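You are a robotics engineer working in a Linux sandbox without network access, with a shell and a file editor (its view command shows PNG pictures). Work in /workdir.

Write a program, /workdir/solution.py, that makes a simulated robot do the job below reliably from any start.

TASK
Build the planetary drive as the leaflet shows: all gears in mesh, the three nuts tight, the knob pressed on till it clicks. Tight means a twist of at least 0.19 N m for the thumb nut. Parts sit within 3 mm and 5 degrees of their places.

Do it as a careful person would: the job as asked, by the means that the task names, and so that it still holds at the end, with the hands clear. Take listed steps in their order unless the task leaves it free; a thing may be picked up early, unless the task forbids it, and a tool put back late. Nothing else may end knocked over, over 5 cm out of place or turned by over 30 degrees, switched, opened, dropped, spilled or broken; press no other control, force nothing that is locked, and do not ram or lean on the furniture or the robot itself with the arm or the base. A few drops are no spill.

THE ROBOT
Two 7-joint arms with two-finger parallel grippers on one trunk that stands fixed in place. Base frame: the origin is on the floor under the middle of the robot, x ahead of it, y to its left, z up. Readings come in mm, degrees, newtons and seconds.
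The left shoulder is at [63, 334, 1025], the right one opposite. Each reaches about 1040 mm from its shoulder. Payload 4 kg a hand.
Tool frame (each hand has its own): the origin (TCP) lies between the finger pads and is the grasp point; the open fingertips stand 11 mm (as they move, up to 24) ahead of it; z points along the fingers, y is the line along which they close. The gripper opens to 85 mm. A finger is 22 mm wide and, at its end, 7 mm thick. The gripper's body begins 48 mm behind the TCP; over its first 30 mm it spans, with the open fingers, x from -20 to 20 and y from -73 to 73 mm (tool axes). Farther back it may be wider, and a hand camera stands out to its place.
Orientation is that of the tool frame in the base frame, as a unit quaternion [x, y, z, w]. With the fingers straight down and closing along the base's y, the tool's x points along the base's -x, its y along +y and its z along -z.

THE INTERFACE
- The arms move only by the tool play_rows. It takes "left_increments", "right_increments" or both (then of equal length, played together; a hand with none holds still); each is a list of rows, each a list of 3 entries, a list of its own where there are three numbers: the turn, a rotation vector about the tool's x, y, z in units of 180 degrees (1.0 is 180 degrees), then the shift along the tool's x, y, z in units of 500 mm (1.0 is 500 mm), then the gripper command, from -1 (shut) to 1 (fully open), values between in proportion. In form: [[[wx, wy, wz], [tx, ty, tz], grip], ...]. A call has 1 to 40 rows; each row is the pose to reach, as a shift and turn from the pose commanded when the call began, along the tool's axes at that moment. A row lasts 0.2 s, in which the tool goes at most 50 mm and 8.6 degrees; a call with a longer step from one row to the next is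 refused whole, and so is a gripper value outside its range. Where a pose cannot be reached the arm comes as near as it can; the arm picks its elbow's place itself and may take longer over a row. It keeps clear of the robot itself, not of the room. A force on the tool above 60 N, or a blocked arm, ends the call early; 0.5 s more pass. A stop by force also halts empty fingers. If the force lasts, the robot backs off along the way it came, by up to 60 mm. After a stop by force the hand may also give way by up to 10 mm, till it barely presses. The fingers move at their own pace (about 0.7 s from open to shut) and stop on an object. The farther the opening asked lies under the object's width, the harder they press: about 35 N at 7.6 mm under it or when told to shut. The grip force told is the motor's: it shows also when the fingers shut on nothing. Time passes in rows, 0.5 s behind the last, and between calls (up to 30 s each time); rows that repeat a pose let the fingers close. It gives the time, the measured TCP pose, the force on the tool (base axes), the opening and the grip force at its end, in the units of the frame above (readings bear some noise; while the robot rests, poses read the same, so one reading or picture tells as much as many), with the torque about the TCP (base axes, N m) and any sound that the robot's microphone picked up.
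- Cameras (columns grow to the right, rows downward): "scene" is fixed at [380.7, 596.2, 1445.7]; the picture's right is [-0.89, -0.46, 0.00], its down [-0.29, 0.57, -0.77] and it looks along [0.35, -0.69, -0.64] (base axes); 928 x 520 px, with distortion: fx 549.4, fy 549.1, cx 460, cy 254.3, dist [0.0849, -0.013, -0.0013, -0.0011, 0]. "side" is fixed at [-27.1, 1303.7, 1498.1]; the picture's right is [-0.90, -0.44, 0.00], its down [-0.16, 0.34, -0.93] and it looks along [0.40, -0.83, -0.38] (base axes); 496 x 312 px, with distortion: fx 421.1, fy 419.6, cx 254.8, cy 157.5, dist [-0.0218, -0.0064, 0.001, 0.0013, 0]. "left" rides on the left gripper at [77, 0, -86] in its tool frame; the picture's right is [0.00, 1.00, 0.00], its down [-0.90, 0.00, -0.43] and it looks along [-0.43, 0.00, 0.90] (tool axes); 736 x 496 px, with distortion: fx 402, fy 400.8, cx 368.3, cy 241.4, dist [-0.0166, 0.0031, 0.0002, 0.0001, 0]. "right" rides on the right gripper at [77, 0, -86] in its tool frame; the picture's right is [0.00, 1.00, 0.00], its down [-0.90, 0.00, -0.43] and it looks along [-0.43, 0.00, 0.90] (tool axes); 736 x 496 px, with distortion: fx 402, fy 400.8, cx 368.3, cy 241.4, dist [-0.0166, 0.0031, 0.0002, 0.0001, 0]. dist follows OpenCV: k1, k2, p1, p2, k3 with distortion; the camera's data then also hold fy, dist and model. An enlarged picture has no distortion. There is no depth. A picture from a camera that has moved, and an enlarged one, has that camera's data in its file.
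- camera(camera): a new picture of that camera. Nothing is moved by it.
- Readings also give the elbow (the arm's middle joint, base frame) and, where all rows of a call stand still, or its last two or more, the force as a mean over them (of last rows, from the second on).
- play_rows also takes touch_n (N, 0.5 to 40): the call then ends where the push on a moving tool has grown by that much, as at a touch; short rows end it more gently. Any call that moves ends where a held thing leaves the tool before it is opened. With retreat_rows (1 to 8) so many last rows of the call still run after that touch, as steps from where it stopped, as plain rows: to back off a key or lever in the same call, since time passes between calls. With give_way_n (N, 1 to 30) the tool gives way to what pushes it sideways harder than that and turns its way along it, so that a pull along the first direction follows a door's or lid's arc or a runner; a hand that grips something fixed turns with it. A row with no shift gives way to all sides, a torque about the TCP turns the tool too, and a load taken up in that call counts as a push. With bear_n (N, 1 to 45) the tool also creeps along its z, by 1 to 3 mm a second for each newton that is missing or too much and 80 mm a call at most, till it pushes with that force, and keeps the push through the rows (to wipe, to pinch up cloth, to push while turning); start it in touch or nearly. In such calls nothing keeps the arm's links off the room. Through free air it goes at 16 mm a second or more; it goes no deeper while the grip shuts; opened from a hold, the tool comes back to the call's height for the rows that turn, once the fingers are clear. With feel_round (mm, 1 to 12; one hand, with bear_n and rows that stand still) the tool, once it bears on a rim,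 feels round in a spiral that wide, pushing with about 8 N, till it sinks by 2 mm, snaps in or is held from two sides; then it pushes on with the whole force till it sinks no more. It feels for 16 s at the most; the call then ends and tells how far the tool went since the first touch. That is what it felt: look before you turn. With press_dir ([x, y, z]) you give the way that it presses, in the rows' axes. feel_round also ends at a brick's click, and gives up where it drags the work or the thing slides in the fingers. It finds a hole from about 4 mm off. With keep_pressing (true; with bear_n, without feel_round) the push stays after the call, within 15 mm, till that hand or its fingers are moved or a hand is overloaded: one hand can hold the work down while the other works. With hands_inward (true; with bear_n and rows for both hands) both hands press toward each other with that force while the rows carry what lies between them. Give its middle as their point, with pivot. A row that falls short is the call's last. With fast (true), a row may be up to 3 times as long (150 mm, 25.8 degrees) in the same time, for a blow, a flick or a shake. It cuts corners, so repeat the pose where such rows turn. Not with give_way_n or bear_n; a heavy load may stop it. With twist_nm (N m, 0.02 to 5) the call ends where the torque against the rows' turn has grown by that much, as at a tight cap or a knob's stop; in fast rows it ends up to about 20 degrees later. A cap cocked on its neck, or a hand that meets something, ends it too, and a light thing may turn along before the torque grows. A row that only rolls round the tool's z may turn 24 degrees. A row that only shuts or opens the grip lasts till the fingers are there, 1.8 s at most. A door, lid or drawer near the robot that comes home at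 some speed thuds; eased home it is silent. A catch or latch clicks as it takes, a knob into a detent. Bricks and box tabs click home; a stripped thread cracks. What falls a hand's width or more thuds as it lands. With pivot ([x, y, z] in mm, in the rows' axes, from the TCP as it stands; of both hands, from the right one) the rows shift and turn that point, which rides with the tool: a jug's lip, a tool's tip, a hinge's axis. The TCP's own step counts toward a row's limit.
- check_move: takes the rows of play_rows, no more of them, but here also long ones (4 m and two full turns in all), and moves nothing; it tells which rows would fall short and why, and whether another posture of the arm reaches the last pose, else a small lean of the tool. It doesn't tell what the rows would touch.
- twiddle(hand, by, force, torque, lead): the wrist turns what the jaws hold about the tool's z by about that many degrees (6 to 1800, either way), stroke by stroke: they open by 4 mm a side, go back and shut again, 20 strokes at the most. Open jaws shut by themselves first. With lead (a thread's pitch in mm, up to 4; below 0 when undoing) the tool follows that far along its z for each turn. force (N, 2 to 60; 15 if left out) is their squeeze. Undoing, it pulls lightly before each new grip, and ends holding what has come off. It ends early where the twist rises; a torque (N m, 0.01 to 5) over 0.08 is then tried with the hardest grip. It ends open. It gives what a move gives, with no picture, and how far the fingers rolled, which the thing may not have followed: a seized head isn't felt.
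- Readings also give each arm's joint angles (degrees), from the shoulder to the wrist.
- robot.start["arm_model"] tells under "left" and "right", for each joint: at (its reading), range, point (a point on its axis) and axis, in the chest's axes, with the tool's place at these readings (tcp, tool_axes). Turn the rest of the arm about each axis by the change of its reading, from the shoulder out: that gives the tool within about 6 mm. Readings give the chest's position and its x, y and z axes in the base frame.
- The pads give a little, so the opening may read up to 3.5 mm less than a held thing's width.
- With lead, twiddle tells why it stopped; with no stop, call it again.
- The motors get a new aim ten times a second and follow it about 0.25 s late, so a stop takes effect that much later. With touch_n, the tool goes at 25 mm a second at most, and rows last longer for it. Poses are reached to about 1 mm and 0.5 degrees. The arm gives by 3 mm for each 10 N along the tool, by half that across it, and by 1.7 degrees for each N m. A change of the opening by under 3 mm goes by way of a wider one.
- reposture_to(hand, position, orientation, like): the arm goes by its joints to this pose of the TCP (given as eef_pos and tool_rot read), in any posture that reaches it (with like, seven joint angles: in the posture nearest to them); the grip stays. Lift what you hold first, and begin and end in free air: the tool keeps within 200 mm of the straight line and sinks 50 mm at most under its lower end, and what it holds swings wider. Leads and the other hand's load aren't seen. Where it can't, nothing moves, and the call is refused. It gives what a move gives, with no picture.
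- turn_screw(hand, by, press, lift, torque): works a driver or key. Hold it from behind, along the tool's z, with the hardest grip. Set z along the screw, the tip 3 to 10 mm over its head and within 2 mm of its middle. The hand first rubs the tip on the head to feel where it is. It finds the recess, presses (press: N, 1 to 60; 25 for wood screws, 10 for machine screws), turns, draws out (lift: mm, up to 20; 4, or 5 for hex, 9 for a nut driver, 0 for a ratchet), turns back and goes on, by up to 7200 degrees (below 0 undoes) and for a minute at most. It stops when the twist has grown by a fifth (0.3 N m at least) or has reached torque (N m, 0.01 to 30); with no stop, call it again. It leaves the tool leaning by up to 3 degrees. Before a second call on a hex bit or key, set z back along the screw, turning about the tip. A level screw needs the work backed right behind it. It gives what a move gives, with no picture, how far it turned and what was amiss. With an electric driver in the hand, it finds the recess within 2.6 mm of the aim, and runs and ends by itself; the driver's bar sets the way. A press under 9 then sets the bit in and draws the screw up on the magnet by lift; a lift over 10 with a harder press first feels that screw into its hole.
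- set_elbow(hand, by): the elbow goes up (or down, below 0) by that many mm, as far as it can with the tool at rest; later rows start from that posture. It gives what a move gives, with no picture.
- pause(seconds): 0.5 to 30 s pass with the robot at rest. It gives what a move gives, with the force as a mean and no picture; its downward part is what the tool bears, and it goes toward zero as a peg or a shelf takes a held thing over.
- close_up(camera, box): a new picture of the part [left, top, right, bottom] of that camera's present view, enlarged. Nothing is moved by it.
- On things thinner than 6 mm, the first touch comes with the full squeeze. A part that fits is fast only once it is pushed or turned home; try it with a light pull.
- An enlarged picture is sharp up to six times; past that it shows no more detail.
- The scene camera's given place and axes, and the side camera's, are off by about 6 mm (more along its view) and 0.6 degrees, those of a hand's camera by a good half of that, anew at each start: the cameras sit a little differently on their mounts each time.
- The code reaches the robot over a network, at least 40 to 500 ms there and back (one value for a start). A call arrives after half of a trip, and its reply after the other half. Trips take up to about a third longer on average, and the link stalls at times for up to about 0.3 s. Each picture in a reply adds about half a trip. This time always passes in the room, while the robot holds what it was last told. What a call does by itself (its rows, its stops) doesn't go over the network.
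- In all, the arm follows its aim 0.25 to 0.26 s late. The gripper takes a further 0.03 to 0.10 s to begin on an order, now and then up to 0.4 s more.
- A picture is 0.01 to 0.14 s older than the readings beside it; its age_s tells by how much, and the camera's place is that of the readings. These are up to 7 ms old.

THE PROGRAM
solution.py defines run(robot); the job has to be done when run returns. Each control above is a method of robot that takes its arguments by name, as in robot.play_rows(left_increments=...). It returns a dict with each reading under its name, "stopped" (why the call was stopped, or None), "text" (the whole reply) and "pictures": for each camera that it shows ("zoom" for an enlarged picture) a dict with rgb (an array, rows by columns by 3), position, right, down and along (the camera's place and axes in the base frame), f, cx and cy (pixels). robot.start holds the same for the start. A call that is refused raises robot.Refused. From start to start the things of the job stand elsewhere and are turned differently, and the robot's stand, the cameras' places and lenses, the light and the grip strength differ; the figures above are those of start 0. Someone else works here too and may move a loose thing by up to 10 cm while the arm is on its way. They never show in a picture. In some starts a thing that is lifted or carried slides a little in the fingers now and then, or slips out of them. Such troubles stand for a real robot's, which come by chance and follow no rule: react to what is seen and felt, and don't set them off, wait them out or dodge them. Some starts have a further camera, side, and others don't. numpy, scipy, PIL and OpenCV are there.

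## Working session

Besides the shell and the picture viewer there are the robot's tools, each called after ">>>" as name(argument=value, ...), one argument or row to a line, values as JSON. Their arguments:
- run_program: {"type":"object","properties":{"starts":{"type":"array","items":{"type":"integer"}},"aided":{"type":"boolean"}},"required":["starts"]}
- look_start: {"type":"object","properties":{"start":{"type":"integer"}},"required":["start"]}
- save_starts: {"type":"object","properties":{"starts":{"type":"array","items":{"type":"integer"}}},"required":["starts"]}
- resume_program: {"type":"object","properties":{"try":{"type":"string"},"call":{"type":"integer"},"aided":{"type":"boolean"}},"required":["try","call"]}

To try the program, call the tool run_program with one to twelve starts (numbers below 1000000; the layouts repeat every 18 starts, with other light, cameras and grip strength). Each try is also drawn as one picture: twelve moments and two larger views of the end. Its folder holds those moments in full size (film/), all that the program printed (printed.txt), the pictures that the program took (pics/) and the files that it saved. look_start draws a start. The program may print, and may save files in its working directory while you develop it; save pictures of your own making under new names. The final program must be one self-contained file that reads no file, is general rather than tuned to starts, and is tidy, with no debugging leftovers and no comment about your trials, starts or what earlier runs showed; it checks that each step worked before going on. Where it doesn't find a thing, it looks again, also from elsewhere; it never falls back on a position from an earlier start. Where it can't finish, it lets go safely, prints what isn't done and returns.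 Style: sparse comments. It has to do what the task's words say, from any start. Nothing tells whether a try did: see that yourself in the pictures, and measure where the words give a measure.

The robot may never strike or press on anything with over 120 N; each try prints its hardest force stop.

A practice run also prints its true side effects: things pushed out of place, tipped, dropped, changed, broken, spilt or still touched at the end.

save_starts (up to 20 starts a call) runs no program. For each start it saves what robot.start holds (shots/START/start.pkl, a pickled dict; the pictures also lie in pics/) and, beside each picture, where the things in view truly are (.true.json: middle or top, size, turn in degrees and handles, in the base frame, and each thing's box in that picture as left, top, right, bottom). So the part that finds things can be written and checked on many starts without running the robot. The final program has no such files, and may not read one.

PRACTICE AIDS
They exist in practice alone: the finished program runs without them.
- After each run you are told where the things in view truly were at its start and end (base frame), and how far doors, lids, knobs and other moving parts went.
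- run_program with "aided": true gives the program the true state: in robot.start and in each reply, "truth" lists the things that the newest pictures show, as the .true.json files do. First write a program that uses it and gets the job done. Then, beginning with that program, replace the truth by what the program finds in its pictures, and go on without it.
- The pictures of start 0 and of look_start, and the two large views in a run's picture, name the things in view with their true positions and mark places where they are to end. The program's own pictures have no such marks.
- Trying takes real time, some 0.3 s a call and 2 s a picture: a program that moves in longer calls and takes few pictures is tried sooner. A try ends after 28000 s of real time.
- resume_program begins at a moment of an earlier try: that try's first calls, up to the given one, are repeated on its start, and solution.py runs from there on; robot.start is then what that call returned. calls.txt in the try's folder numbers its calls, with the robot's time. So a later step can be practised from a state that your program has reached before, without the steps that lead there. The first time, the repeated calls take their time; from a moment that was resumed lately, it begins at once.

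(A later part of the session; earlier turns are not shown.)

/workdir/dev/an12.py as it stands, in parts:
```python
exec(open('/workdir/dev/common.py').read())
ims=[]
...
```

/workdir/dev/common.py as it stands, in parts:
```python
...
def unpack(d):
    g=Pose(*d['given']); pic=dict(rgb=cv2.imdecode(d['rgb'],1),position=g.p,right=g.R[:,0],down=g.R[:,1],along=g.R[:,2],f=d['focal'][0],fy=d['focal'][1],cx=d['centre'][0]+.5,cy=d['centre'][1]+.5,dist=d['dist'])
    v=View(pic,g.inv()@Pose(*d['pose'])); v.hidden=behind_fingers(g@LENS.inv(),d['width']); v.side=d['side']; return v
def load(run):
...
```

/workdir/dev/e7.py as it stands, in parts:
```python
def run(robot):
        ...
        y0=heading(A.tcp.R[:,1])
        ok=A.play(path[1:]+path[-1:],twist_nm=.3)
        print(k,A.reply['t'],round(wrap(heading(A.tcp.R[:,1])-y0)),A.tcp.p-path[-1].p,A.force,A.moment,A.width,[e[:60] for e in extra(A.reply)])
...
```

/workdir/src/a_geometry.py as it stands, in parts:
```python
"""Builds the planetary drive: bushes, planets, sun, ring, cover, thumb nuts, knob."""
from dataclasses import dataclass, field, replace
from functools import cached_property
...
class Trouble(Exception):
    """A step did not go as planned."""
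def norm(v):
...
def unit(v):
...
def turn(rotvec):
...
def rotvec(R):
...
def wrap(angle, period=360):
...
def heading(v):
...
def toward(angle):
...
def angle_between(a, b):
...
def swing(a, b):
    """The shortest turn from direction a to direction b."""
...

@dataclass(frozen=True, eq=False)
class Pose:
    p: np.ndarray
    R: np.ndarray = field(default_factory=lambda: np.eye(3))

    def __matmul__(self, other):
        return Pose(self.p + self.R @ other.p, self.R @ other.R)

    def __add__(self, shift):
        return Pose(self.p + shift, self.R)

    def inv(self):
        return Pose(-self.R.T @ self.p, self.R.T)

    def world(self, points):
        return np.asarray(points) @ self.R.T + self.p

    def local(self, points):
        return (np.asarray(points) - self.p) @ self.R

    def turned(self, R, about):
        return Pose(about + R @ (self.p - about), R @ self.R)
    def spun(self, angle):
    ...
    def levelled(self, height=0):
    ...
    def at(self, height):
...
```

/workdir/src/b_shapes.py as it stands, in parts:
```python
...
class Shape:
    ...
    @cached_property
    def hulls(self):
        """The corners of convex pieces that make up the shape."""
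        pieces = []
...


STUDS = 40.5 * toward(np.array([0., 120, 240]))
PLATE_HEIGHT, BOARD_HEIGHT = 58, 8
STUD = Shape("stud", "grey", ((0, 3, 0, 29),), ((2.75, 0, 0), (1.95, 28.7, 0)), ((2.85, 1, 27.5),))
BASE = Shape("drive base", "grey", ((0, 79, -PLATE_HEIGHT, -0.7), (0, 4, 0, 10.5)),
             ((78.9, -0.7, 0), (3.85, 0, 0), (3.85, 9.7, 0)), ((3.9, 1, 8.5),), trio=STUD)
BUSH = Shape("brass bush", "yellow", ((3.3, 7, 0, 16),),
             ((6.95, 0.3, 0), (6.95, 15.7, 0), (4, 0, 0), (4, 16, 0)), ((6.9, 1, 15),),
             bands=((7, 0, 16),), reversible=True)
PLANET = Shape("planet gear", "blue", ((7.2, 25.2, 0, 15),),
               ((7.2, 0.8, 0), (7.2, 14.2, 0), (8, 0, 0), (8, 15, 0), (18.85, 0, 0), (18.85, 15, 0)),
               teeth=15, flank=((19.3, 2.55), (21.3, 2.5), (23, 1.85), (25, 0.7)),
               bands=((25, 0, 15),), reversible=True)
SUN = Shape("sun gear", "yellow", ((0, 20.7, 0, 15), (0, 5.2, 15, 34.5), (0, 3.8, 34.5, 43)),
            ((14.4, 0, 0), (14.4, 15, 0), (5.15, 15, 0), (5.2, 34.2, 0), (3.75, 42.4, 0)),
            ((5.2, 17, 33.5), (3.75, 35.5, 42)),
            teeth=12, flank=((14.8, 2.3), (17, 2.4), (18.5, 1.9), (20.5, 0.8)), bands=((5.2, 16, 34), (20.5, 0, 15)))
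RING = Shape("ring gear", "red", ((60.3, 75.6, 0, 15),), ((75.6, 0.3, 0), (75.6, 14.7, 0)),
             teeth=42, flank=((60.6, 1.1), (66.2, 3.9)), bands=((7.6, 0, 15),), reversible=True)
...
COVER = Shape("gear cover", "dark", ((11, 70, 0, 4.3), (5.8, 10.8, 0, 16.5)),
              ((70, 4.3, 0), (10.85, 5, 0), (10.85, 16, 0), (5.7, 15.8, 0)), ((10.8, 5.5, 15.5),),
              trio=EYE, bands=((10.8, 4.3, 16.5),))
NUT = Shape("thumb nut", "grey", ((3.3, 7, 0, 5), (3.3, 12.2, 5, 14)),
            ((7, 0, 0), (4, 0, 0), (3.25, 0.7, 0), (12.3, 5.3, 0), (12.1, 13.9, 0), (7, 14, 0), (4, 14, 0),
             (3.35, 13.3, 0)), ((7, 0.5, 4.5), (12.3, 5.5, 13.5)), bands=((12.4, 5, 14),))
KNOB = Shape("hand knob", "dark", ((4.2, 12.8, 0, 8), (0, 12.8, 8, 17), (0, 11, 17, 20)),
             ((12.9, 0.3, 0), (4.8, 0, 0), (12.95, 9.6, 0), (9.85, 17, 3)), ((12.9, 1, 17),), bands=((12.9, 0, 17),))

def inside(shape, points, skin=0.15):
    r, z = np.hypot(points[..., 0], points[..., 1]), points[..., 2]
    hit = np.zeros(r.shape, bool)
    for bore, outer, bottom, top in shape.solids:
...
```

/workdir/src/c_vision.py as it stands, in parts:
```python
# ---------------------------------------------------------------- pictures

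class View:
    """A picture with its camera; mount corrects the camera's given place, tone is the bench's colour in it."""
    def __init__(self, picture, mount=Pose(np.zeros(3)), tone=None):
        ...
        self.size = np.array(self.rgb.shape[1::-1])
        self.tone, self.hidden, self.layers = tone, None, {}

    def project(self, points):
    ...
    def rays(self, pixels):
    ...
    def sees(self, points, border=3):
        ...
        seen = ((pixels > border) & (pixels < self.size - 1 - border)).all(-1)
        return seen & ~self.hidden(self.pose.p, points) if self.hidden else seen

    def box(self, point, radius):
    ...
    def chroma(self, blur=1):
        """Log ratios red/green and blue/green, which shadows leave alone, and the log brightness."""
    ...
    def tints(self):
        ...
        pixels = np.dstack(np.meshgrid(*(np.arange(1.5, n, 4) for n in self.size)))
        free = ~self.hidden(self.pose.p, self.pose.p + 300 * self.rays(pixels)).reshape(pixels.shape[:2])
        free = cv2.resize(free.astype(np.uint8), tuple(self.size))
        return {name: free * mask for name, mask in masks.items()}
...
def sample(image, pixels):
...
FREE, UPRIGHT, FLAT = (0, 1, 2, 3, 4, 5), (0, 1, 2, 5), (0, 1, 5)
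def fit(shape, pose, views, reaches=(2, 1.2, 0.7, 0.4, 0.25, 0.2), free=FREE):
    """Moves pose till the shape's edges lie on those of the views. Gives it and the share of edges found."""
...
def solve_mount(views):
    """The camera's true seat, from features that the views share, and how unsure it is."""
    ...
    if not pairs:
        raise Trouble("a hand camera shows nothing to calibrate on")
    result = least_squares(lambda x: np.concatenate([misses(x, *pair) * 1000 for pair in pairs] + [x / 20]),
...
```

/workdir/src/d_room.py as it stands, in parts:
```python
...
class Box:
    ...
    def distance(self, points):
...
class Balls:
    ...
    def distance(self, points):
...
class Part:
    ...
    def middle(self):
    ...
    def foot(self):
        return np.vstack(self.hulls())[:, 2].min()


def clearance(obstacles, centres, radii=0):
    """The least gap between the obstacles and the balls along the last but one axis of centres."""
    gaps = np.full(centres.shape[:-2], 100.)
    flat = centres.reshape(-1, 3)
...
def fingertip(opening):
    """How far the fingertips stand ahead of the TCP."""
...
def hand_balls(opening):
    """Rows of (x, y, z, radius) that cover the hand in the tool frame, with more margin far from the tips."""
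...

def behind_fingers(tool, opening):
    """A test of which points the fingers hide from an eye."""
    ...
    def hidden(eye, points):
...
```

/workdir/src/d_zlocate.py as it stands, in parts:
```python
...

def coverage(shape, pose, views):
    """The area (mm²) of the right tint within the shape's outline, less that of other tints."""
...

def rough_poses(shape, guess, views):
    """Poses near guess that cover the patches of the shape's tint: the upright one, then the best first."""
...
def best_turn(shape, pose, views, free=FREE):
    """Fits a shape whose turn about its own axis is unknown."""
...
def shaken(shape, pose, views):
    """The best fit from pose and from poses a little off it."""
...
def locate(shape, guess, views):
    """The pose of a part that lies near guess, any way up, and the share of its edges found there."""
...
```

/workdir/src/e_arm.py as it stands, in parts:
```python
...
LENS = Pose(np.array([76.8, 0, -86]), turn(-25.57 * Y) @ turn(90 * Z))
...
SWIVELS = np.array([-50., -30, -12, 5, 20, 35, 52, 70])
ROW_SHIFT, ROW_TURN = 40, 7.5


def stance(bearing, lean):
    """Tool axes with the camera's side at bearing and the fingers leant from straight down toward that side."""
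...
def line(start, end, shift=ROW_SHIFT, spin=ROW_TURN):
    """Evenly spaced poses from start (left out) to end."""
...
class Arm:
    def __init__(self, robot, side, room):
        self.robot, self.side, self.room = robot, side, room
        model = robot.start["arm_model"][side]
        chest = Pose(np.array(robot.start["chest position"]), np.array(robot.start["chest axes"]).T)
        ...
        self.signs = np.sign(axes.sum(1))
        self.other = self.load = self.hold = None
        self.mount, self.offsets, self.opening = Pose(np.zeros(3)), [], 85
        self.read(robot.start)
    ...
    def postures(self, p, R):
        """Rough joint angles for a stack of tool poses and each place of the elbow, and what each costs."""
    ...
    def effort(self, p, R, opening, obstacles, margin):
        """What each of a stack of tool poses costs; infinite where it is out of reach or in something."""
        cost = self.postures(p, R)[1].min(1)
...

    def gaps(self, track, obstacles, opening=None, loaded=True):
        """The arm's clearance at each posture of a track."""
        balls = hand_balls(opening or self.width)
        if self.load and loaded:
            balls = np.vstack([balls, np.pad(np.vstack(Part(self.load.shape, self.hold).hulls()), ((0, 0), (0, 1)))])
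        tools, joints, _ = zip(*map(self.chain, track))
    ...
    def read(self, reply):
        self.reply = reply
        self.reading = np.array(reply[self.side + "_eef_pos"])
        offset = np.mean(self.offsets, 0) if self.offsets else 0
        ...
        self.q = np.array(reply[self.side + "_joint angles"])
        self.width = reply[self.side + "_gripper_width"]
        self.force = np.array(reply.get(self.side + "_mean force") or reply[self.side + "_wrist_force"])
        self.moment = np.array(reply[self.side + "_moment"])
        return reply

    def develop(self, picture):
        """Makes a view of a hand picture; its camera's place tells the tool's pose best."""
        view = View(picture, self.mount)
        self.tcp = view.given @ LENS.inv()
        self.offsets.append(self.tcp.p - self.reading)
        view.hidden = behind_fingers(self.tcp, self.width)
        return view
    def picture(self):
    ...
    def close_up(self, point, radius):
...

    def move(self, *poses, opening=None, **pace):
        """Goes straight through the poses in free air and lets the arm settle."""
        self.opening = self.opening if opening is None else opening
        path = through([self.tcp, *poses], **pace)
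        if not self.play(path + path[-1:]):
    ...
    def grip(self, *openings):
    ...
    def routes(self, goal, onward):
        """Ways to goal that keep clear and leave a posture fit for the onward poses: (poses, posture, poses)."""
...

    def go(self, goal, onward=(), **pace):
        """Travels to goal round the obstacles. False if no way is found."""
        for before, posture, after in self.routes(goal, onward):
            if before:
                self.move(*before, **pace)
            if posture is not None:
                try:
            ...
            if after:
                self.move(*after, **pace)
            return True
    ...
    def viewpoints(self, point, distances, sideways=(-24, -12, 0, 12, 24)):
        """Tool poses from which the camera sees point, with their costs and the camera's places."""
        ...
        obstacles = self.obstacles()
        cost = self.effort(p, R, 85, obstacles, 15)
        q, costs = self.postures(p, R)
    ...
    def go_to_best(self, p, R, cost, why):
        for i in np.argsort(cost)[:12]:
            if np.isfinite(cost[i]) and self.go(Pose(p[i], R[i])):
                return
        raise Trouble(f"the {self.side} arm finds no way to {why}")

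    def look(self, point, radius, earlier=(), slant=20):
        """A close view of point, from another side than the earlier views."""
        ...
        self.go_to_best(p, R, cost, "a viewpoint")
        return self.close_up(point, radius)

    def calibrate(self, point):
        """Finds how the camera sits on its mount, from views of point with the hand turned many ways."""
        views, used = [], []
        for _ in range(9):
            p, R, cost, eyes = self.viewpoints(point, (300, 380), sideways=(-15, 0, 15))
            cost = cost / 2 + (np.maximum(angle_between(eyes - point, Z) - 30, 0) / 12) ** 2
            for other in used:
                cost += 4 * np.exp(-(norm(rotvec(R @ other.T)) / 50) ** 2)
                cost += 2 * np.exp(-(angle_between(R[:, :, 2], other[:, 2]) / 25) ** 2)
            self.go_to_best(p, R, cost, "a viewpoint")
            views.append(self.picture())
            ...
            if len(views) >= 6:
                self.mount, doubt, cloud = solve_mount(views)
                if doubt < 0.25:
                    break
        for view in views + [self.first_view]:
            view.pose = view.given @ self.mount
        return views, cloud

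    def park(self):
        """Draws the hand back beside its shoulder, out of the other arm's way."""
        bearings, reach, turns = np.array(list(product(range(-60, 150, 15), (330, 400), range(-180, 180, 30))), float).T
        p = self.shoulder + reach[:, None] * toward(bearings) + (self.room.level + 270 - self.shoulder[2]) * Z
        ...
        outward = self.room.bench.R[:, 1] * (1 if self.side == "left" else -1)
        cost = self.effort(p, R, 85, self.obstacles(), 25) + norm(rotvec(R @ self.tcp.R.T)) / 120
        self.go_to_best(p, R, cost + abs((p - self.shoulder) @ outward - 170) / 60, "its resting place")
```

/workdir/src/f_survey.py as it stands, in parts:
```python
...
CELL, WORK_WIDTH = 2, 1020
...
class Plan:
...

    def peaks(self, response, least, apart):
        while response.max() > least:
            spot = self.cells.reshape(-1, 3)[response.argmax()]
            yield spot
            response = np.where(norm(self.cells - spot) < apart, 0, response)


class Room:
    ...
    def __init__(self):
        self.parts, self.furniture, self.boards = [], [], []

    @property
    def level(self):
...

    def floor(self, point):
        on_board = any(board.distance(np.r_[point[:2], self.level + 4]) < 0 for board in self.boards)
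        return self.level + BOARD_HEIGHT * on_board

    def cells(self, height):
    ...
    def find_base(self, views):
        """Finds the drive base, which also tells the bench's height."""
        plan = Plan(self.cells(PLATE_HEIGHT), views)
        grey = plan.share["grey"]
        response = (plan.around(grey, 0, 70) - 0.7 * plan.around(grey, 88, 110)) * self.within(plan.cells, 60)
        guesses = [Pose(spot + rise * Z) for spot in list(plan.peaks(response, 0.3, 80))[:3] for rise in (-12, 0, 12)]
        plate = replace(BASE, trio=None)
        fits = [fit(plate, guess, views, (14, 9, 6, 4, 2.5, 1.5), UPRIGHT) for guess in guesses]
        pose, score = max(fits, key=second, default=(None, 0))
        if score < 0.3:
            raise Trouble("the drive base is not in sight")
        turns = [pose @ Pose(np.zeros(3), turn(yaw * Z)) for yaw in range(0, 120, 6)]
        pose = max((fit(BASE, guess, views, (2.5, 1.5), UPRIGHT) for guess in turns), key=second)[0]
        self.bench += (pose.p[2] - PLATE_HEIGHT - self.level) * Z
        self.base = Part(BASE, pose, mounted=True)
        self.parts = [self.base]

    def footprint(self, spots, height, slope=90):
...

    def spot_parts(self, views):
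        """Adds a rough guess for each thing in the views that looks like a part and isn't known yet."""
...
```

```bash
cd /workdir && python3 - <<'E'
def sub(f,*pairs):
    s=open(f).read()
    for a,b in pairs:
        assert s.count(a)==1,(f,a,s.count(a))
        s=s.replace(a,b)
    open(f,'w').write(s)
open('dev/sub.py','w').write('''def sub(f,*pairs):
    import glob
    f=glob.glob('/workdir/src/*'+f+'.py')[0] if '/' not in f else f
    s=open(f).read()
    for a,b in pairs:
        assert s.count(a)==1,(f,a,s.count(a))
        s=s.replace(a,b)
    open(f,'w').write(s)
''')
sub('src/a_geometry.py',("from dataclasses","from copy import copy\nfrom dataclasses"))
sub('src/c_vision.py',
("self.tone, self.hidden, self.layers = tone, None, {}","self.tone, self.layers = tone, {}\n        self.foreground, self.screens = [], []"),
('''        return seen & ~self.hidden(self.pose.p, points) if self.hidden else seen
''','''        for screen in self.foreground + self.screens:
            seen &= ~screen.hides(self.pose.p, points)
        return seen

    def behind(self, screens):
        view = copy(self)
        view.screens = screens
        return view
'''),
('''        free = ~self.hidden(self.pose.p, self.pose.p + 300 * self.rays(pixels)).reshape(pixels.shape[:2])
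''','''        free = self.behind([]).sees(self.pose.p + 300 * self.rays(pixels), -1).reshape(pixels.shape[:2])
'''))
s=open('src/d_room.py').read()
a=s.index('def behind_fingers')
s=s[:a]+'''@dataclass
class Fingers:
    tool: Pose
    opening: float

    def hides(self, eye, points):
        y, tip = self.opening / 2, fingertip(self.opening)
        blocks = [((-12.5, y - 0.5, tip - 40), (12.5, y + 14, tip + 2)), ((-22, y - 2, -100), (22, y + 36, tip - 35)),
                  ((-22, y + 10, -100), (22, 80, tip - 55)), ((-22, -1, -100), (22, 45, -46))]
        hit = False
        for mirror in ([1, 1, 1], [1, -1, 1]):
            start = self.tool.local(eye) * mirror
            pace = 1 / (self.tool.local(points) * mirror - start + 1e-9)
            for low, high in blocks:
                a, b = (low - start) * pace, (high - start) * pace
                enter, leave = np.minimum(a, b).max(-1), np.maximum(a, b).min(-1)
                hit |= (enter < leave) & (enter < 1) & (leave > 0)
        return hit


'''
open('src/d_room.py','w').write(s)
sub('src/d_room.py',('''    def hulls(self):
        return [self.pose.world(hull)''','''    def hides(self, eye, points, margin=0.8):
        start, hit = self.pose.local(points), False
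        way = self.pose.local(eye) - start + 1e-9
        closest = -np.sum(start[..., :2] * way[..., :2], -1) / norm(way[..., :2]) ** 2
        for bore, outer, *ends in self.shape.solids:
            enter, leave = np.sort([(z - start[..., 2]) / way[..., 2] for z in ends], 0).clip(0, 1)
            r = norm(start[..., :2] + np.array([enter, leave, closest.clip(enter, leave)])[..., None] * way[..., :2])
            hit |= (leave > enter) & (r.min(0) < outer + margin) & (r.max(0) > bore - margin)
        return hit

    def hulls(self):
        return [self.pose.world(hull)'''))
sub('src/e_arm.py',
("self.other = self.load = self.hold = None\n        self.mount, self.offsets, self.opening = Pose(np.zeros(3)), [], 85",
 "self.other = self.load = self.hold = self.tone = None\n        self.mount, self.offsets, self.opening, self.parked, self.heard = Pose(np.zeros(3)), [], OPEN, False, \"\""),
("ROW_SHIFT, ROW_TURN = 40, 7.5","ROW_SHIFT, ROW_TURN = 40, 7.5\nOPEN = 85"),
('''        self.force = np.array(reply.get(self.side + "_mean force") or reply[self.side + "_wrist_force"])
        self.moment = np.array(reply[self.side + "_moment"])
        return reply
''','''        self.force = np.array(reply.get(self.side + "_mean force") or reply[self.side + "_wrist_force"])
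        self.heard += str(reply.get("heard", ""))
        if self.load:
            self.load.pose = self.tcp @ self.hold
'''),
("view = View(picture, self.mount)","view = View(picture, self.mount, self.tone)"),
("view.hidden = behind_fingers(self.tcp, self.width)","view.foreground = [Fingers(self.tcp, self.width)]"),
('''    def move(self, *poses, opening=None, **pace):
        """Goes straight through the poses in free air and lets the arm settle."""
        self.opening = self.opening if opening is None else opening
''','''    def move(self, *poses, **pace):
        """Goes straight through the poses in free air and lets the arm settle."""
'''),
("    def gaps(self, track, obstacles, opening=None, loaded=True):","    def gaps(self, track, obstacles):"),
("hand_balls(opening or self.width)\n        if self.load and loaded:\n            balls = np.vstack([balls, np.pad(np.vstack(Part(self.load.shape, self.hold).hulls()), ((0, 0), (0, 1)))])",
 "hand_balls(self.width)\n        if self.load:\n            balls = np.vstack([balls, np.pad(self.hold.world(np.vstack(self.load.shape.hulls)), ((0, 0), (0, 1)))])"),
('''    def go(self, goal, onward=(), **pace):
        """Travels to goal round the obstacles. False if no way is found."""
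        for before, posture, after in self.routes(goal, onward):
            if before:
                self.move(*before, **pace)
''','''    def go(self, goal, onward=()):
        """Travels to goal round the obstacles. False if no way is found."""
        for before, posture, after in self.routes(goal, onward):
            self.parked = False
            if before:
                self.move(*before)
'''),
("self.move(*after, **pace)","self.move(*after)"),
("cost = self.effort(p, R, 85, obstacles, 15)","cost = self.effort(p, R, OPEN, obstacles, 15)"),
('''            if np.isfinite(cost[i]) and self.go(Pose(p[i], R[i])):
                return
''','''            if np.isfinite(cost[i]) and self.go(Pose(p[i], R[i])):
                if self.opening < OPEN and not self.load:
                    self.grip(OPEN)
                return
'''),
('''        return self.close_up(point, radius)

''','''        return self.close_up(point, radius)

    def overlook(self, point):
        """A wide view of point from high above."""
        p, R, cost, eyes = self.viewpoints(point, (420, 350), sideways=(-12, 0, 12))
        cost += (420 - norm(eyes - point)) / 50 + (angle_between(eyes - point, Z) / 15) ** 2
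        self.go_to_best(p, R, cost, "a viewpoint")
        view = self.picture()
        view.foreground += [copy(self.load)] if self.load else []
        return view

'''),
("self.mount, doubt, cloud = solve_mount(views)","self.mount, doubt = solve_mount(views)"),
('''        for view in views + [self.first_view]:
            view.pose = view.given @ self.mount
        return views, cloud
''','''        cells = grid(self.room.bench, (0, 0), (self.room.depth, WORK_WIDTH), 8)
        self.tone = bench_colour(np.vstack([sample(view.chroma(), view.project(cells))[view.sees(cells)] for view in views]))
        for view in views:
            view.pose, view.tone = view.given @ self.mount, self.tone
        return views
'''),
('''        bearings, reach, turns = np.array(''','''        if self.parked:
            return
        bearings, reach, turns = np.array('''),
("self.effort(p, R, 85, self.obstacles(), 25)","self.effort(p, R, OPEN, self.obstacles(), 25)"),
('''"its resting place")
''','''"its resting place")
        self.parked = True
'''))
sub('src/f_survey.py',
("self.parts, self.furniture, self.boards = [], [], []","self.parts, self.furniture, self.boards = [], [], []\n        self.base = None\n        self.false_alarms = []"),
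('''    def floor(self, point):
        on_board = any(board.distance(np.r_[point[:2], self.level + 4]) < 0 for board in self.boards)
        return self.level + BOARD_HEIGHT * on_board
''','''    def floor(self, points):
        points = points * [1, 1, 0] + (self.level + 4) * Z
        return self.level + BOARD_HEIGHT * (clearance(self.boards, points[..., None, :]) < 0)

    def screened(self, views, part):
        """The views without the places where other parts hide this one."""
        others = [other for other in self.parts if other is not part and not other.doubt
                  and (other is not self.base or part.middle[2] < other.pose.p[2])]
        return [view.behind([other for other in others if other.distance(
            np.linspace(part.middle, view.pose.p, 30)).min() < part.shape.radius + 8]) for view in views]

    def move_base(self, pose):
        """Notes a new pose of the base and of all that is mounted on it."""
        change = pose.spun(wrap(pose.yaw - self.base.pose.yaw, 120) + self.base.pose.yaw - pose.yaw) @ self.base.pose.inv()
        for part in self.parts:
            if part.mounted:
                part.pose = change @ part.pose
'''),
('''        """Finds the drive base, which also tells the bench's height."""
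        plan = Plan(self.cells(PLATE_HEIGHT), views)
        grey = plan.share["grey"]
        response = (plan.around(grey, 0, 70) - 0.7 * plan.around(grey, 88, 110)) * self.within(plan.cells, 60)
        guesses = [Pose(spot + rise * Z) for spot in list(plan.peaks(response, 0.3, 80))[:3] for rise in (-12, 0, 12)]
        plate = replace(BASE, trio=None)
        fits = [fit(plate, guess, views, (14, 9, 6, 4, 2.5, 1.5), UPRIGHT) for guess in guesses]
''','''        """Finds the drive base; the first time, that also tells the bench's height."""
        plan = Plan(self.cells(PLATE_HEIGHT), views)
        body = plan.share["any"] - plan.share["bench"] - plan.share["wood"] - plan.share["green"]
        response = (plan.around(body, 0, 70) - 0.7 * plan.around(body, 88, 110)) * self.within(plan.cells, 60)
        rises, free = ((0,), FLAT) if self.base else ((-12, 0, 12), UPRIGHT)
        fits = [fit(replace(BASE, trio=None), Pose(spot + rise * Z), views, (14, 9, 6, 4, 2.5, 1.5), free)
                for (spot, _), rise in product(plan.peaks(response, 0.3, 80, 3), rises)]
'''),
('''        turns = [pose @ Pose(np.zeros(3), turn(yaw * Z)) for yaw in range(0, 120, 6)]
        pose = max((fit(BASE, guess, views, (2.5, 1.5), UPRIGHT) for guess in turns), key=second)[0]
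        self.bench += (pose.p[2] - PLATE_HEIGHT - self.level) * Z
        self.base = Part(BASE, pose, mounted=True)
        self.parts = [self.base]
''','''        turns = [pose.spun(heading(pose.p) + yaw) for yaw in range(-60, 60, 6)]
        pose, _ = max((fit(BASE, guess, views, (2.5, 1.5), free) for guess in turns), key=second)
        if self.base:
            self.move_base(pose)
        else:
            self.bench += (pose.p[2] - PLATE_HEIGHT - self.level) * Z
            self.base = Part(BASE, pose, mounted=True)
            self.parts.append(self.base)
'''),
('''    def peaks(self, response, least, apart):
        while response.max() > least:
            spot = self.cells.reshape(-1, 3)[response.argmax()]
            yield spot
            response = np.where(norm(self.cells - spot) < apart, 0, response)
''','''    def peaks(self, response, least, apart, most):
        found = []
        while response.max() > least and len(found) < most:
            spot = self.cells.reshape(-1, 3)[response.argmax()]
            found.append((spot, response.max()))
            response = np.where(norm(self.cells - spot) < apart, 0, response)
        return found

    def candidates(self, shape, free, most):
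        """The spots that look most like the shape, and how much."""
        inner, outer = {RING: (64, 75), COVER: (0, 10), SUN: (0, 18), PLANET: (0, 22)}.get(shape, (0, shape.radius))
        return self.peaks(self.around(self.share[shape.tint] * free, inner, outer), 0.3, 1.9 * outer, most)
'''))
s=open('src/f_survey.py').read()
a=s.index('    def spot_parts')
s=s[:a]+'''    def spot_parts(self, views, near=None):
        """Adds a rough guess for each thing on the bench that looks like a part and isn't known yet."""
        plan = Plan(self.cells(12), views, [part for part in self.parts if part.mounted] + self.furniture[2:])
        cells = plan.cells
        free = self.within(cells, 3) & (clearance(self.furniture, cells[..., None, :] - 11 * Z) > 2)
        if near is not None:
            free &= norm((cells - near)[..., :2]) < 220

        def beside(part):
            gap = norm((cells - part.middle)[..., :2])
            return (gap > part.shape.radius + 3) | (gap < 58) & (part.shape is RING)

        for part in self.parts:
            free &= beside(part)
        for shape, count in KIT.items():
            missing = count - sum(part.shape is shape and not part.doubt for part in self.parts)
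            spots = plan.candidates(shape, free, 6 if shape is COVER else missing + 1) if missing > 0 else []
            found = [(Pose(np.r_[spot[:2], self.floor(spot)]), likeness) for spot, likeness in spots]
            if shape is COVER:
                fits = [fit(replace(COVER, trio=None), Pose(np.r_[pose.p[:2], self.level + rise]), views, (4, 2.5, 1.5),
                            UPRIGHT) for pose, _ in found for rise in (0, BOARD_HEIGHT)]
                found = [(pose, score) for pose, score in sorted(fits, key=second)[-1:] if score > 0.35]
            for pose, likeness in found:
                self.parts.append(Part(shape, pose, doubt=3.5 - likeness))
                free &= beside(self.parts[-1])

    def spot_on_base(self, views, shape):
        """Adds rough guesses for a part that may have fallen onto the base."""
        mounted = [part for part in self.parts if part.mounted and part is not self.base]
        top = 21 if any(part.shape is COVER for part in mounted) else 8 if len(mounted) > 3 else 0
        alike = [part for part in mounted if part.shape.tint == shape.tint and part.shape is not COVER]
        plan = Plan(self.cells(PLATE_HEIGHT + top + 8), views, alike)
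        for spot, likeness in plan.candidates(shape, norm((plan.cells - self.base.pose.p)[..., :2]) < 75 + shape.radius, 2):
            self.parts.append(Part(shape, Pose(spot - 8 * Z), doubt=4.5 - likeness))


'''
s=s.replace("\n        self.false_alarms = []","")
open('src/f_survey.py','w').write(s)
sub('src/b_shapes.py',('''

def inside(''','''KIT = {RING: 1, COVER: 1, PLANET: 3, SUN: 1, BUSH: 3, KNOB: 1, NUT: 3}


def inside('''))
sub('dev/common.py',("v.hidden=behind_fingers(g@LENS.inv(),d['width'])","v.foreground=[Fingers(g@LENS.inv(),d['width'])]"))
E
cat > src/g_grasp.py <<'E'
# ---------------------------------------------------------------- handling a part

HOVER, PLAY, SPIN_STEP = 60, 3.5, 15
FAIR = 0.42   # the share of its edges by which a part is recognised


@dataclass
class Grasp:
    tool: Pose      # in the part's frame
    width: float
    opening: float
    cost: float


def stack(poses):
    return np.array([pose.p for pose in poses]), np.array([pose.R for pose in poses])


def spins(pose, period=0):
    return [pose.turned(turn(a * Z), pose.p) for a in np.arange(0, 359.9, period or SPIN_STEP)]


def helix(start, about, angle):
    """The rows that turn a nut clockwise by angle, down a thread of 1 mm pitch."""
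    angles = np.linspace(0, angle, int(abs(angle) / ROW_TURN) + 2)[1:]
    return [start.turned(turn(-a * Z), about) + -a / 360 * Z for a in angles]


def side_grips(shape, band, lean, standing):
    """Places (out, up) for the fingertips' middle that put a band between pads leant by lean, and their costs."""
    half, bottom, top = band
    out, up = np.array(list(product(np.arange(-9, 10, 1.5), np.arange(bottom - 6, top + 6, 1.)))).T
    sin, cos = np.sin(np.radians(lean)), np.cos(np.radians(lean))
    along = np.linspace(bottom, top, 20) - up[:, None]
    x, z = along * sin - out[:, None] * cos, -along * cos - out[:, None] * sin
    held = np.clip(np.minimum(10.5 - abs(x), -z) / 3, 0, 1).mean(1)
    good = held * (top - bottom) > 4
    if half < shape.radius - 5 and shape is not RING:
        good &= (up - 11 * abs(sin) >= bottom + 2) & (cos > 0)
    good &= up - 11 * abs(sin) >= 2.5 if standing else out * np.sign(sin) + 11 * abs(cos) < shape.radius - 1.5
    cost = 5 * (1 - held) ** 2 + (x.mean(1) / 16) ** 2 + (z.mean(1) / 60) ** 2
    return out[good], up[good], cost[good]


def grip_families(part, standing):
    """Yields (tool axes, fingertip places, their costs, width, family) in the part's frame.

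    With these grips the part can be set down standing, or else lying."""
    shape, up = part.shape, part.pose.R[2]
    for band in shape.bands[:1] if standing else shape.bands:
        if shape is RING:
            bearings = np.arange(0, 360, 2 * shape.period) + 90
        elif shape.teeth and band[0] > 20:
            bearings = np.arange(0, 360, shape.period / 2) + 90
        else:
            bearings = np.arange(0, 360, 15) + heading(up)
        for lean in range(-48, 65, 8) if standing else np.outer((-1, 1), range(40, 141, 10)).flat:
            out, rise, cost = side_grips(shape, band, lean, standing)
            for (bearing, R), rim in product(zip(bearings, stance(bearings, lean)), (-67.6, 67.6) if shape is RING else (0,)):
                if len(cost) and R[:, 2] @ up < -0.35:
                    tips = out[:, None] * toward(bearing) + rise[:, None] * Z + rim * R[:, 1]
                    yield R, tips, cost, 2 * band[0], (lean, rim)
    if not standing and abs(up[2]) < 0.5 and shape.height < 25:
        for lean, side in product(range(-60, 61, 10), (-1, 1)):
            z = turn(lean * Z) @ unit(-up * [1, 1, 0])
            deep, off = np.array(list(product((2.5, 4, 5), (-6, -3, 0, 3, 6)))).T
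            R = np.array([np.cross(side * Z, z), side * Z, z]).T
            tips = shape.height / 2 * Z + deep[:, None] * z + off[:, None] * R[:, 0]
            yield R, tips, 2 + 2 / deep + (off / 12) ** 2, shape.height, ("ends", lean)


class Hand(Arm):
    def grasps(self, part, standing=True):
        """The best few grasps of each family that touch nothing else."""
        obstacles, options = self.obstacles(part), []
        near = [o for o in obstacles if o.distance(part.middle) < part.shape.radius + 40]
        for (R, tips, cost, width, family), play in product(grip_families(part, standing), (5, 2.5)):
            corners = np.array(list(product((-11, 11), np.outer((-1, 1), (width / 2, width / 2 + play + 7)).flat, [0])))
            gap = clearance(near, part.pose.world(tips[:, None] + corners @ R.T))
            total = np.where(gap < 1.2, np.inf, cost + 1.5 * np.exp(1.2 - gap)) + (5 - play) / 3
            best = total.argmin()
            if np.isfinite(total[best]):
                tool = Pose(tips[best] - fingertip(width) * R[:, 2], R)
                options.append((family, Grasp(tool, width, width + 2 * play, total[best])))
        for opening in {grasp.opening for _, grasp in options}:
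            batch = [grasp for _, grasp in options if grasp.opening == opening]
            p, R = stack([part.pose @ grasp.tool for grasp in batch])
            costs = self.effort(p, R, opening, obstacles, 0.8) + self.effort(p + HOVER * Z, R, opening, obstacles, 1)
            for grasp, cost in zip(batch, costs):
                grasp.cost += cost / 2
        families = {}
        for family, grasp in sorted(options, key=lambda option: option[1].cost):
            if np.isfinite(grasp.cost):
                families.setdefault(family, []).append(grasp)
        return [grasp for family in families.values() for grasp in family[:3]]

    def costs_to_put(self, part, tool, width, places, sweep=0):
        """What it costs to bring a part held by tool to each of the places, and to turn it clockwise there by sweep."""
        p, R = stack([place @ tool for place in places])
        cost = self.effort(p, R, width + 2 * PLAY, self.obstacles(part), 0.8) + self.postures(p + 50 * Z, R)[1].min(1)
        return np.max([np.roll(cost / 2, n) for n in range(1 + sweep // SPIN_STEP)], 0)

    def glance(self, part):
        """Views of a part from where the hand is."""
        return self.room.screened([self.close_up(part.middle, max(part.shape.radius, part.shape.height / 2) + 11)], part)

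    def feel(self, depth, force, pace=2.):
        """Goes down by depth, or up, till the force grows. True if it went all the way."""
        path = line(self.tcp, self.tcp + -depth * Z, shift=pace)
        return self.play(path + path[-1:], touch_n=force)

    def align(self, goal, tolerance):
        for _ in range(4):
            if norm(self.tcp.p - goal.p) > tolerance or norm(rotvec(goal.R @ self.tcp.R.T)) > 0.4:
                self.move(goal, shift=12, spin=5)

    def reach_for(self, part, grasps, sweep=0):
        """Brings the open fingers round a part, by the cheapest of the grasps to which there is a way."""
        for grasp in sorted((grasp for grasp in grasps if np.isfinite(grasp.cost)), key=lambda grasp: grasp.cost)[:10]:
            goal = part.pose @ grasp.tool
            if self.opening != grasp.opening:
                self.grip(grasp.opening)
            if self.go(goal + HOVER * Z, [goal] + helix(goal, part.pose.p, sweep)):
                break
        else:
            raise Trouble(f"the {self.side} arm finds no way to the {part.shape.name}")
        pose, score = fit(part.shape, part.pose, self.glance(part), (1.2, 0.8, 0.5), (0, 1))
        if score < 0.3 or norm(pose.p - part.pose.p) > 2:
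            part.doubt = 2
            raise Trouble(f"the {part.shape.name} is no longer where it was")
        clear = max(part.top + 3 - goal.world([[x, 0, fingertip(grasp.opening)] for x in (-11, 11)])[:, 2].min(), 5)
        self.move(goal + clear * Z, shift=15)
        if not self.play(line(goal + clear * Z, goal, shift=3) + [goal], touch_n=5) and norm(self.tcp.p - goal.p) > 2.5:
            part.doubt = 2
            raise Trouble(f"the fingers met something on their way to the {part.shape.name}")
        self.align(goal, 1.1)
        return grasp

    def pick(self, part, grasps):
        grasp = self.reach_for(part, grasps)
        hold = self.tcp.inv() @ part.pose
        self.grip(grasp.width + 1, grasp.width - 3, 0, 0)
        if abs(self.width - grasp.width) > 3.5:
            self.grip(max(grasp.opening, self.width + 2 * PLAY))
            part.doubt = 2
            raise Trouble(f"the fingers missed the {part.shape.name}")
        self.load, self.hold = part, hold + (grasp.tool.inv().p - hold.p) * Y
        self.load_width = self.width
        self.move(self.tcp + HOVER * Z, shift=12)
        self.gauge_load()

    def holds(self):
        return self.width > self.load_width / 2

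    def gauge_load(self):
        """Sees how the part sits in the fingers now."""
        part, shape = self.load, self.load.shape
        if not self.holds():
            raise Trouble(f"the {shape.name} has slipped out of the fingers")
        views = self.glance(part)
        guess = self.tcp @ self.hold
        pose, score = fit(shape, guess, views, free=(0, 1, 2))
        tilted, better = fit(shape, pose, views, (1.2, 0.7, 0.4, 0.25, 0.2))
        if better > score + 0.015 * angle_between(tilted.axis, pose.axis) - 0.02:
            pose, score = tilted, better
        if score < 0.55:
            slid = [guess.turned(turn(a * self.tcp.R[:, 1]), self.tcp.at(18)) + self.tcp.R @ (x, 0, z)
                    for a, x, z in product((-20, -10, 0, 10, 20), (-6, -3, 0, 3, 6), (-3, 0, 3, 6, 9))]
            fits = sorted((fit(shape, start, views, (2, 1.2, 0.7)) for start in slid), key=second)
            other, better = max((shaken(shape, start, views) for start, _ in fits[-3:]), key=second)
            if better > score + 0.08:
                pose, score = other, better
        if score < 0.3:
            raise Trouble(f"the {shape.name} can't be made out in the fingers")
        part.pose, self.hold = pose, self.tcp.inv() @ pose

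    def carry(self, places, rise, extra=0, sweep=0):
        """Takes the load to above the best of the places, and gives that place."""
        tool = self.hold.inv()
        cost = self.costs_to_put(self.load, tool, self.width, places, sweep) + extra
        cost += norm(rotvec(stack(places)[1] @ self.load.pose.R.T)) / 200
        for i in np.argsort(cost)[:10]:
            goal = places[i] @ tool
            if np.isfinite(cost[i]) and self.go(goal + rise * Z, [goal] + helix(goal, places[i].p, sweep)):
                return places[i]
        raise Trouble(f"the {self.load.shape.name} can't be brought to its place as it is held")

    def release(self):
        self.load = None
        self.grip(self.width - 3, self.width + 1, self.width + 2 * PLAY)

    def withdraw(self):
        """Lifts the hand clear of all that is near."""
        height = PLATE_HEIGHT + 125 if self.room.base.distance(self.tcp.p) < 90 else 100
        rise = self.room.level + height - self.tcp.p[2]
        if rise > 0:
            self.play(line(self.tcp, self.tcp + min(rise, 20) * Z, shift=6)
                      + line(self.tcp + min(rise, 20) * Z, self.tcp + rise * Z, shift=20))


E
cat > src/h_job.py <<'E'
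# ---------------------------------------------------------------- the job

@dataclass(frozen=True, eq=False)
class Step:
    shape: Shape
    place: np.ndarray   # of the part's foot, in the base's frame
    travel: float       # from where it meets its guide down to its seat


STEPS = ([Step(BUSH, stud, 29) for stud in STUDS] + [Step(PLANET, stud, 16) for stud in STUDS]
         + [Step(SUN, 0 * Z, 15), Step(RING, 0 * Z, 15), Step(COVER, 16.3 * Z, 18.5)]
         + [Step(NUT, stud + 21 * Z, 8) for stud in STUDS] + [Step(KNOB, 34.5 * Z, 8.5)])
OVERVIEW = ((100, 130), (400, 120), (230, 200), (100, 400), (100, 650), (400, 760), (150, 860))
ATTEMPTS, FIRST_STROKE = 14, 90
TWIST = 0.28   # N m


class Job:
    def __init__(self, robot):
        self.robot, self.room = robot, Room()
        self.arms = left, right = [Hand(robot, side, self.room) for side in ("left", "right")]
        left.other, right.other = right, left
        self.hands = []      # the arms that reach the work
        self.hand = None     # the one at work; it has measured the base
        self.seated, self.done = {}, []

    # ------------ finding things

    def prepare(self):
        self.room.sketch(View(self.robot.start["pictures"]["scene"]))
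        middles = {arm: self.room.bench.world([270, y, 30]) for arm, y in zip(self.arms, (530, 410))}
        self.hands = [arm for arm in self.arms if norm(middles[arm] - arm.shoulder) < 900]
        views = []
        for arm in self.hands:
            arm.other.park()
            views += arm.calibrate(middles[arm]) + self.overview(arm)
        self.take_stock(views)

    def nearest(self, point):
        return sorted(self.hands, key=lambda arm: norm(arm.shoulder - point) - 70 * (arm is self.hand))

    def overview(self, arm, shift=(0, 0)):
        points = [self.room.bench.world([*np.add(spot, shift), 0]) for spot in OVERVIEW]
        return [arm.overlook(point) for point in points if self.nearest(point)[0] is arm]

    def take_stock(self, views):
        self.room.find_base(views)
        self.room.furnish(views)
        self.room.parts = [part for part in self.room.parts if part.mounted]
        self.room.spot_parts(views)

    def survey(self):
        """Looks the whole bench over again, from new places."""
        views, self.hand = [], None
        for arm in sorted(self.hands, key=lambda arm: arm.parked):
            arm.other.park()
            for shift in np.outer((-1, 1), 60 * toward(np.random.uniform(0, 180))[:2]):
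                views += self.overview(arm, shift)
        self.take_stock(views)
        return views

    def look_round(self, point):
        return [self.hand.overlook(point + 75 * toward(self.room.bench.yaw + a)) for a in (60, 180, 300)]

    def loose(self, shape):
        return sorted((part for part in self.room.parts if part.shape is shape and not part.mounted),
                      key=lambda part: part.doubt)

    def find(self, shape):
        if not self.loose(shape):
            views = self.survey()
            self.room.spot_on_base(views, shape)
        if not self.loose(shape):
            raise Trouble(f"no {shape.name} is in sight")
        return self.loose(shape)[0]

    def examine(self, part):
        """Measures a part from close by."""
        views, radius = [], max(part.shape.radius, part.shape.height / 2) + 15
        for count in (1, 2, 3, 4):
            views.append(self.hand.look(part.middle, min(radius, 80), views))
            if count > 1:
                pose, score = locate(part.shape, part.pose, self.room.screened(views, part))
                if score > FAIR and (count > 2 or score > 0.5 and pose.tilt < 20):
                    part.pose, part.doubt = pose.levelled(part.shape.height / 2) if pose.tilt * radius < 80 else pose, 0
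                    return
                if score < 0.35 and count > 2:
                    break
        self.room.parts.remove(part)
        self.room.spot_parts(self.look_round(part.middle), part.middle)
        for again in self.loose(part.shape):
            if again.doubt and norm((again.middle - part.middle)[:2]) < 5:
                self.room.parts.remove(again)
        raise Trouble(f"no {part.shape.name} lies where one seemed to")

    def inspect(self):
        """Measures the base afresh and gives the views of it."""
        base = self.room.base
        for _ in range(3):
            views = []
            for _ in range(2):
                views.append(self.hand.look(base.pose.at(15), 82, views, slant=35))
            screened = self.room.screened(views, base)
            pose, score = fit(BASE, base.pose, screened, (3, 2, 1.2, 0.7, 0.4, 0.25), UPRIGHT)
            other, better = best_turn(BASE, pose, screened, UPRIGHT)
            if max(score, better) > FAIR:
                self.room.move_base(other if better > score + 0.08 else pose)
                return views
            self.room.find_base(self.look_round(base.pose.p))
        raise Trouble("the drive base can't be measured")

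    def use(self, arm):
        if arm is not self.hand:
            arm.other.park()
            self.hand = arm
            self.inspect()

    def base_stayed(self):
        """Whether the base still seems to stand where it was measured."""
        mark = next((part for part in reversed(self.seated.values()) if part.shape in (RING, COVER)), self.room.base)
        pose, score = fit(mark.shape, mark.pose, self.room.screened([self.hand.picture()], mark), (2, 1.2, 0.7, 0.5), (0, 1))
        return score > 0.3 and norm(pose.p - mark.pose.p) < 1.2

    # ------------ setting parts down on the bench

    def free_spots(self, part):
        """Level places with room round them, and their costs."""
        room, radius = self.room, max(part.shape.radius, part.shape.height / 2)
        spots = grid(room.bench, (radius + 45, 120), (room.depth - 150, 800), 12).reshape(-1, 3)
        floors = room.floor(spots[:, None] + min(radius + 8, 50) * toward(np.arange(0, 360, 45)))
        spots[:, 2] = floors[:, 0]
        things = room.furniture + [other for other in room.parts if other is not part]
        gap = np.min([thing.distance(spots + 5 * Z) for thing in things], 0) - radius
        cost = 60 / np.clip(gap, 1, 90) + np.max([norm(spots - arm.shoulder) for arm in self.hands], 0) / 200
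        cost += norm(spots - part.middle) / 400 + np.where((gap < 8) | (np.ptp(floors, axis=1) > 0), np.inf, 0)
        for _ in range(5):
            if np.isfinite(cost.min()):
                yield spots[cost.argmin()], cost.min()
                cost[norm(spots - spots[cost.argmin()]) < 60] = np.inf

    def rests(self, part, tool, spots, standing):
        """Poses in which a part held by tool can be left, and their costs: lying, it should be easy to stand up."""
        R = np.eye(3) if standing else swing(unit(-tool.axis * [1, 1, 0]), Z)
        rest = Part(part.shape, Pose(-R[:, 2] * part.shape.height / 2, R))
        turned = [rest.pose.turned(turn(a * Z), np.zeros(3)) + -rest.foot * Z for a in range(0, 360, SPIN_STEP)]
        places = [pose + spot for spot, _ in spots for pose in turned]
        cost = np.repeat([cost for _, cost in spots], len(turned))
        if not standing:
            p, R = stack(places)
            R = stance(heading(R[:, :, 2]), -42)
            cost += np.minimum(self.hand.effort(p - 15 * R[:, :, 2], R, 36, self.hand.obstacles(part), 0), 6)
        return places, cost

    def set_down(self, standing):
        arm, part = self.hand, self.hand.load
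        places, cost = self.rests(part, arm.hold.inv(), list(self.free_spots(part)), standing)
        goal = arm.carry(places, 45, cost) @ arm.hold.inv()
        arm.move(goal + 14 * Z, shift=15)
        arm.feel(17, 2.5, 1.5)
        arm.release()
        part.doubt = 1
        arm.withdraw()

    def rearrange(self, part):
        """Leaves a part that can't be mounted as it lies on a free spot, standing if possible."""
        spots = list(self.free_spots(part))
        for standing, arm in product((True, False), self.nearest(part.middle)):
            self.use(arm)

            def onward(grasp):
                places, cost = self.rests(part, grasp.tool, spots, standing)
                return np.min(cost + arm.costs_to_put(part, grasp.tool, grasp.width, places))

            if spots and (standing or part.pose.tilt > 30) and self.pick(part, onward, standing):
                return self.set_down(standing)
        for other in self.room.parts:
            if other.doubt and other.distance(part.middle) < part.shape.radius + 50:
                return self.examine(other)
        raise Trouble(f"the fingers have no room at the {part.shape.name}")

    def pick(self, part, onward, standing=True):
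        """Picks a part up by the grasp that is cheapest with its onward cost. False if there is none."""
        options = []
        for pose in [part.pose] + [part.pose @ Pose(part.shape.height * Z, turn(180 * X))] * part.shape.reversible:
            part.pose = pose
            grasps = self.hand.grasps(part, standing)
            for grasp in grasps:
                grasp.cost += onward(grasp)
            options.append(((pose, grasps), min([grasp.cost for grasp in grasps], default=np.inf)))
        (part.pose, grasps), cost = min(options, key=second)
        if np.isfinite(cost):
            self.hand.pick(part, grasps)
        return np.isfinite(cost)

    # ------------ mounting

    def seat(self, step):
        """Where a part belongs; the sun and the ring are turned to mesh with the planets as they stand."""
        base, spin = self.room.base.pose, 0
        if step.shape in (SUN, RING):
            lag = np.mean([wrap(part.pose.yaw - base.yaw, PLANET.period) / PLANET.period
                           for part in self.seated.values() if part.shape is PLANET])
            spin = (-lag if step.shape is SUN else lag + 0.5) * step.shape.period
        return (base @ Pose(step.place)).spun(spin)

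    def fetch(self, step):
        """Ends with a part for this step in a hand, held so that it can be mounted."""
        for _ in range(5):
            part = self.find(step.shape)
            arms = self.nearest(part.middle)
            self.use(arms[0])
            self.examine(part)

            def onward(grasp):
                lean = np.degrees(np.arcsin(grasp.tool.R[2, 0]))
                places, sweep = spins(self.seat(step), step.shape.period), FIRST_STROKE * (step.shape is NUT)
                return self.hand.costs_to_put(part, grasp.tool, grasp.width, places, sweep).min() + ((lean - 14) / 22) ** 2

            for arm in arms:
                self.use(arm)
                if part.pose.tilt < 60 and self.pick(part, onward):
                    return part
            self.rearrange(part)
        raise Trouble(f"the {step.shape.name} won't lie so that it can be mounted")

    def offer(self, step):
        """Holds the load just over its guide. Gives the tool's pose for the seated part."""
        arm, sweep = self.hand, FIRST_STROKE * (step.shape is NUT)
        for doubtful in (True, False):
            rise = (SUN.height if len(self.seated) > 6 else STUD.height) + 14 - step.place[2]
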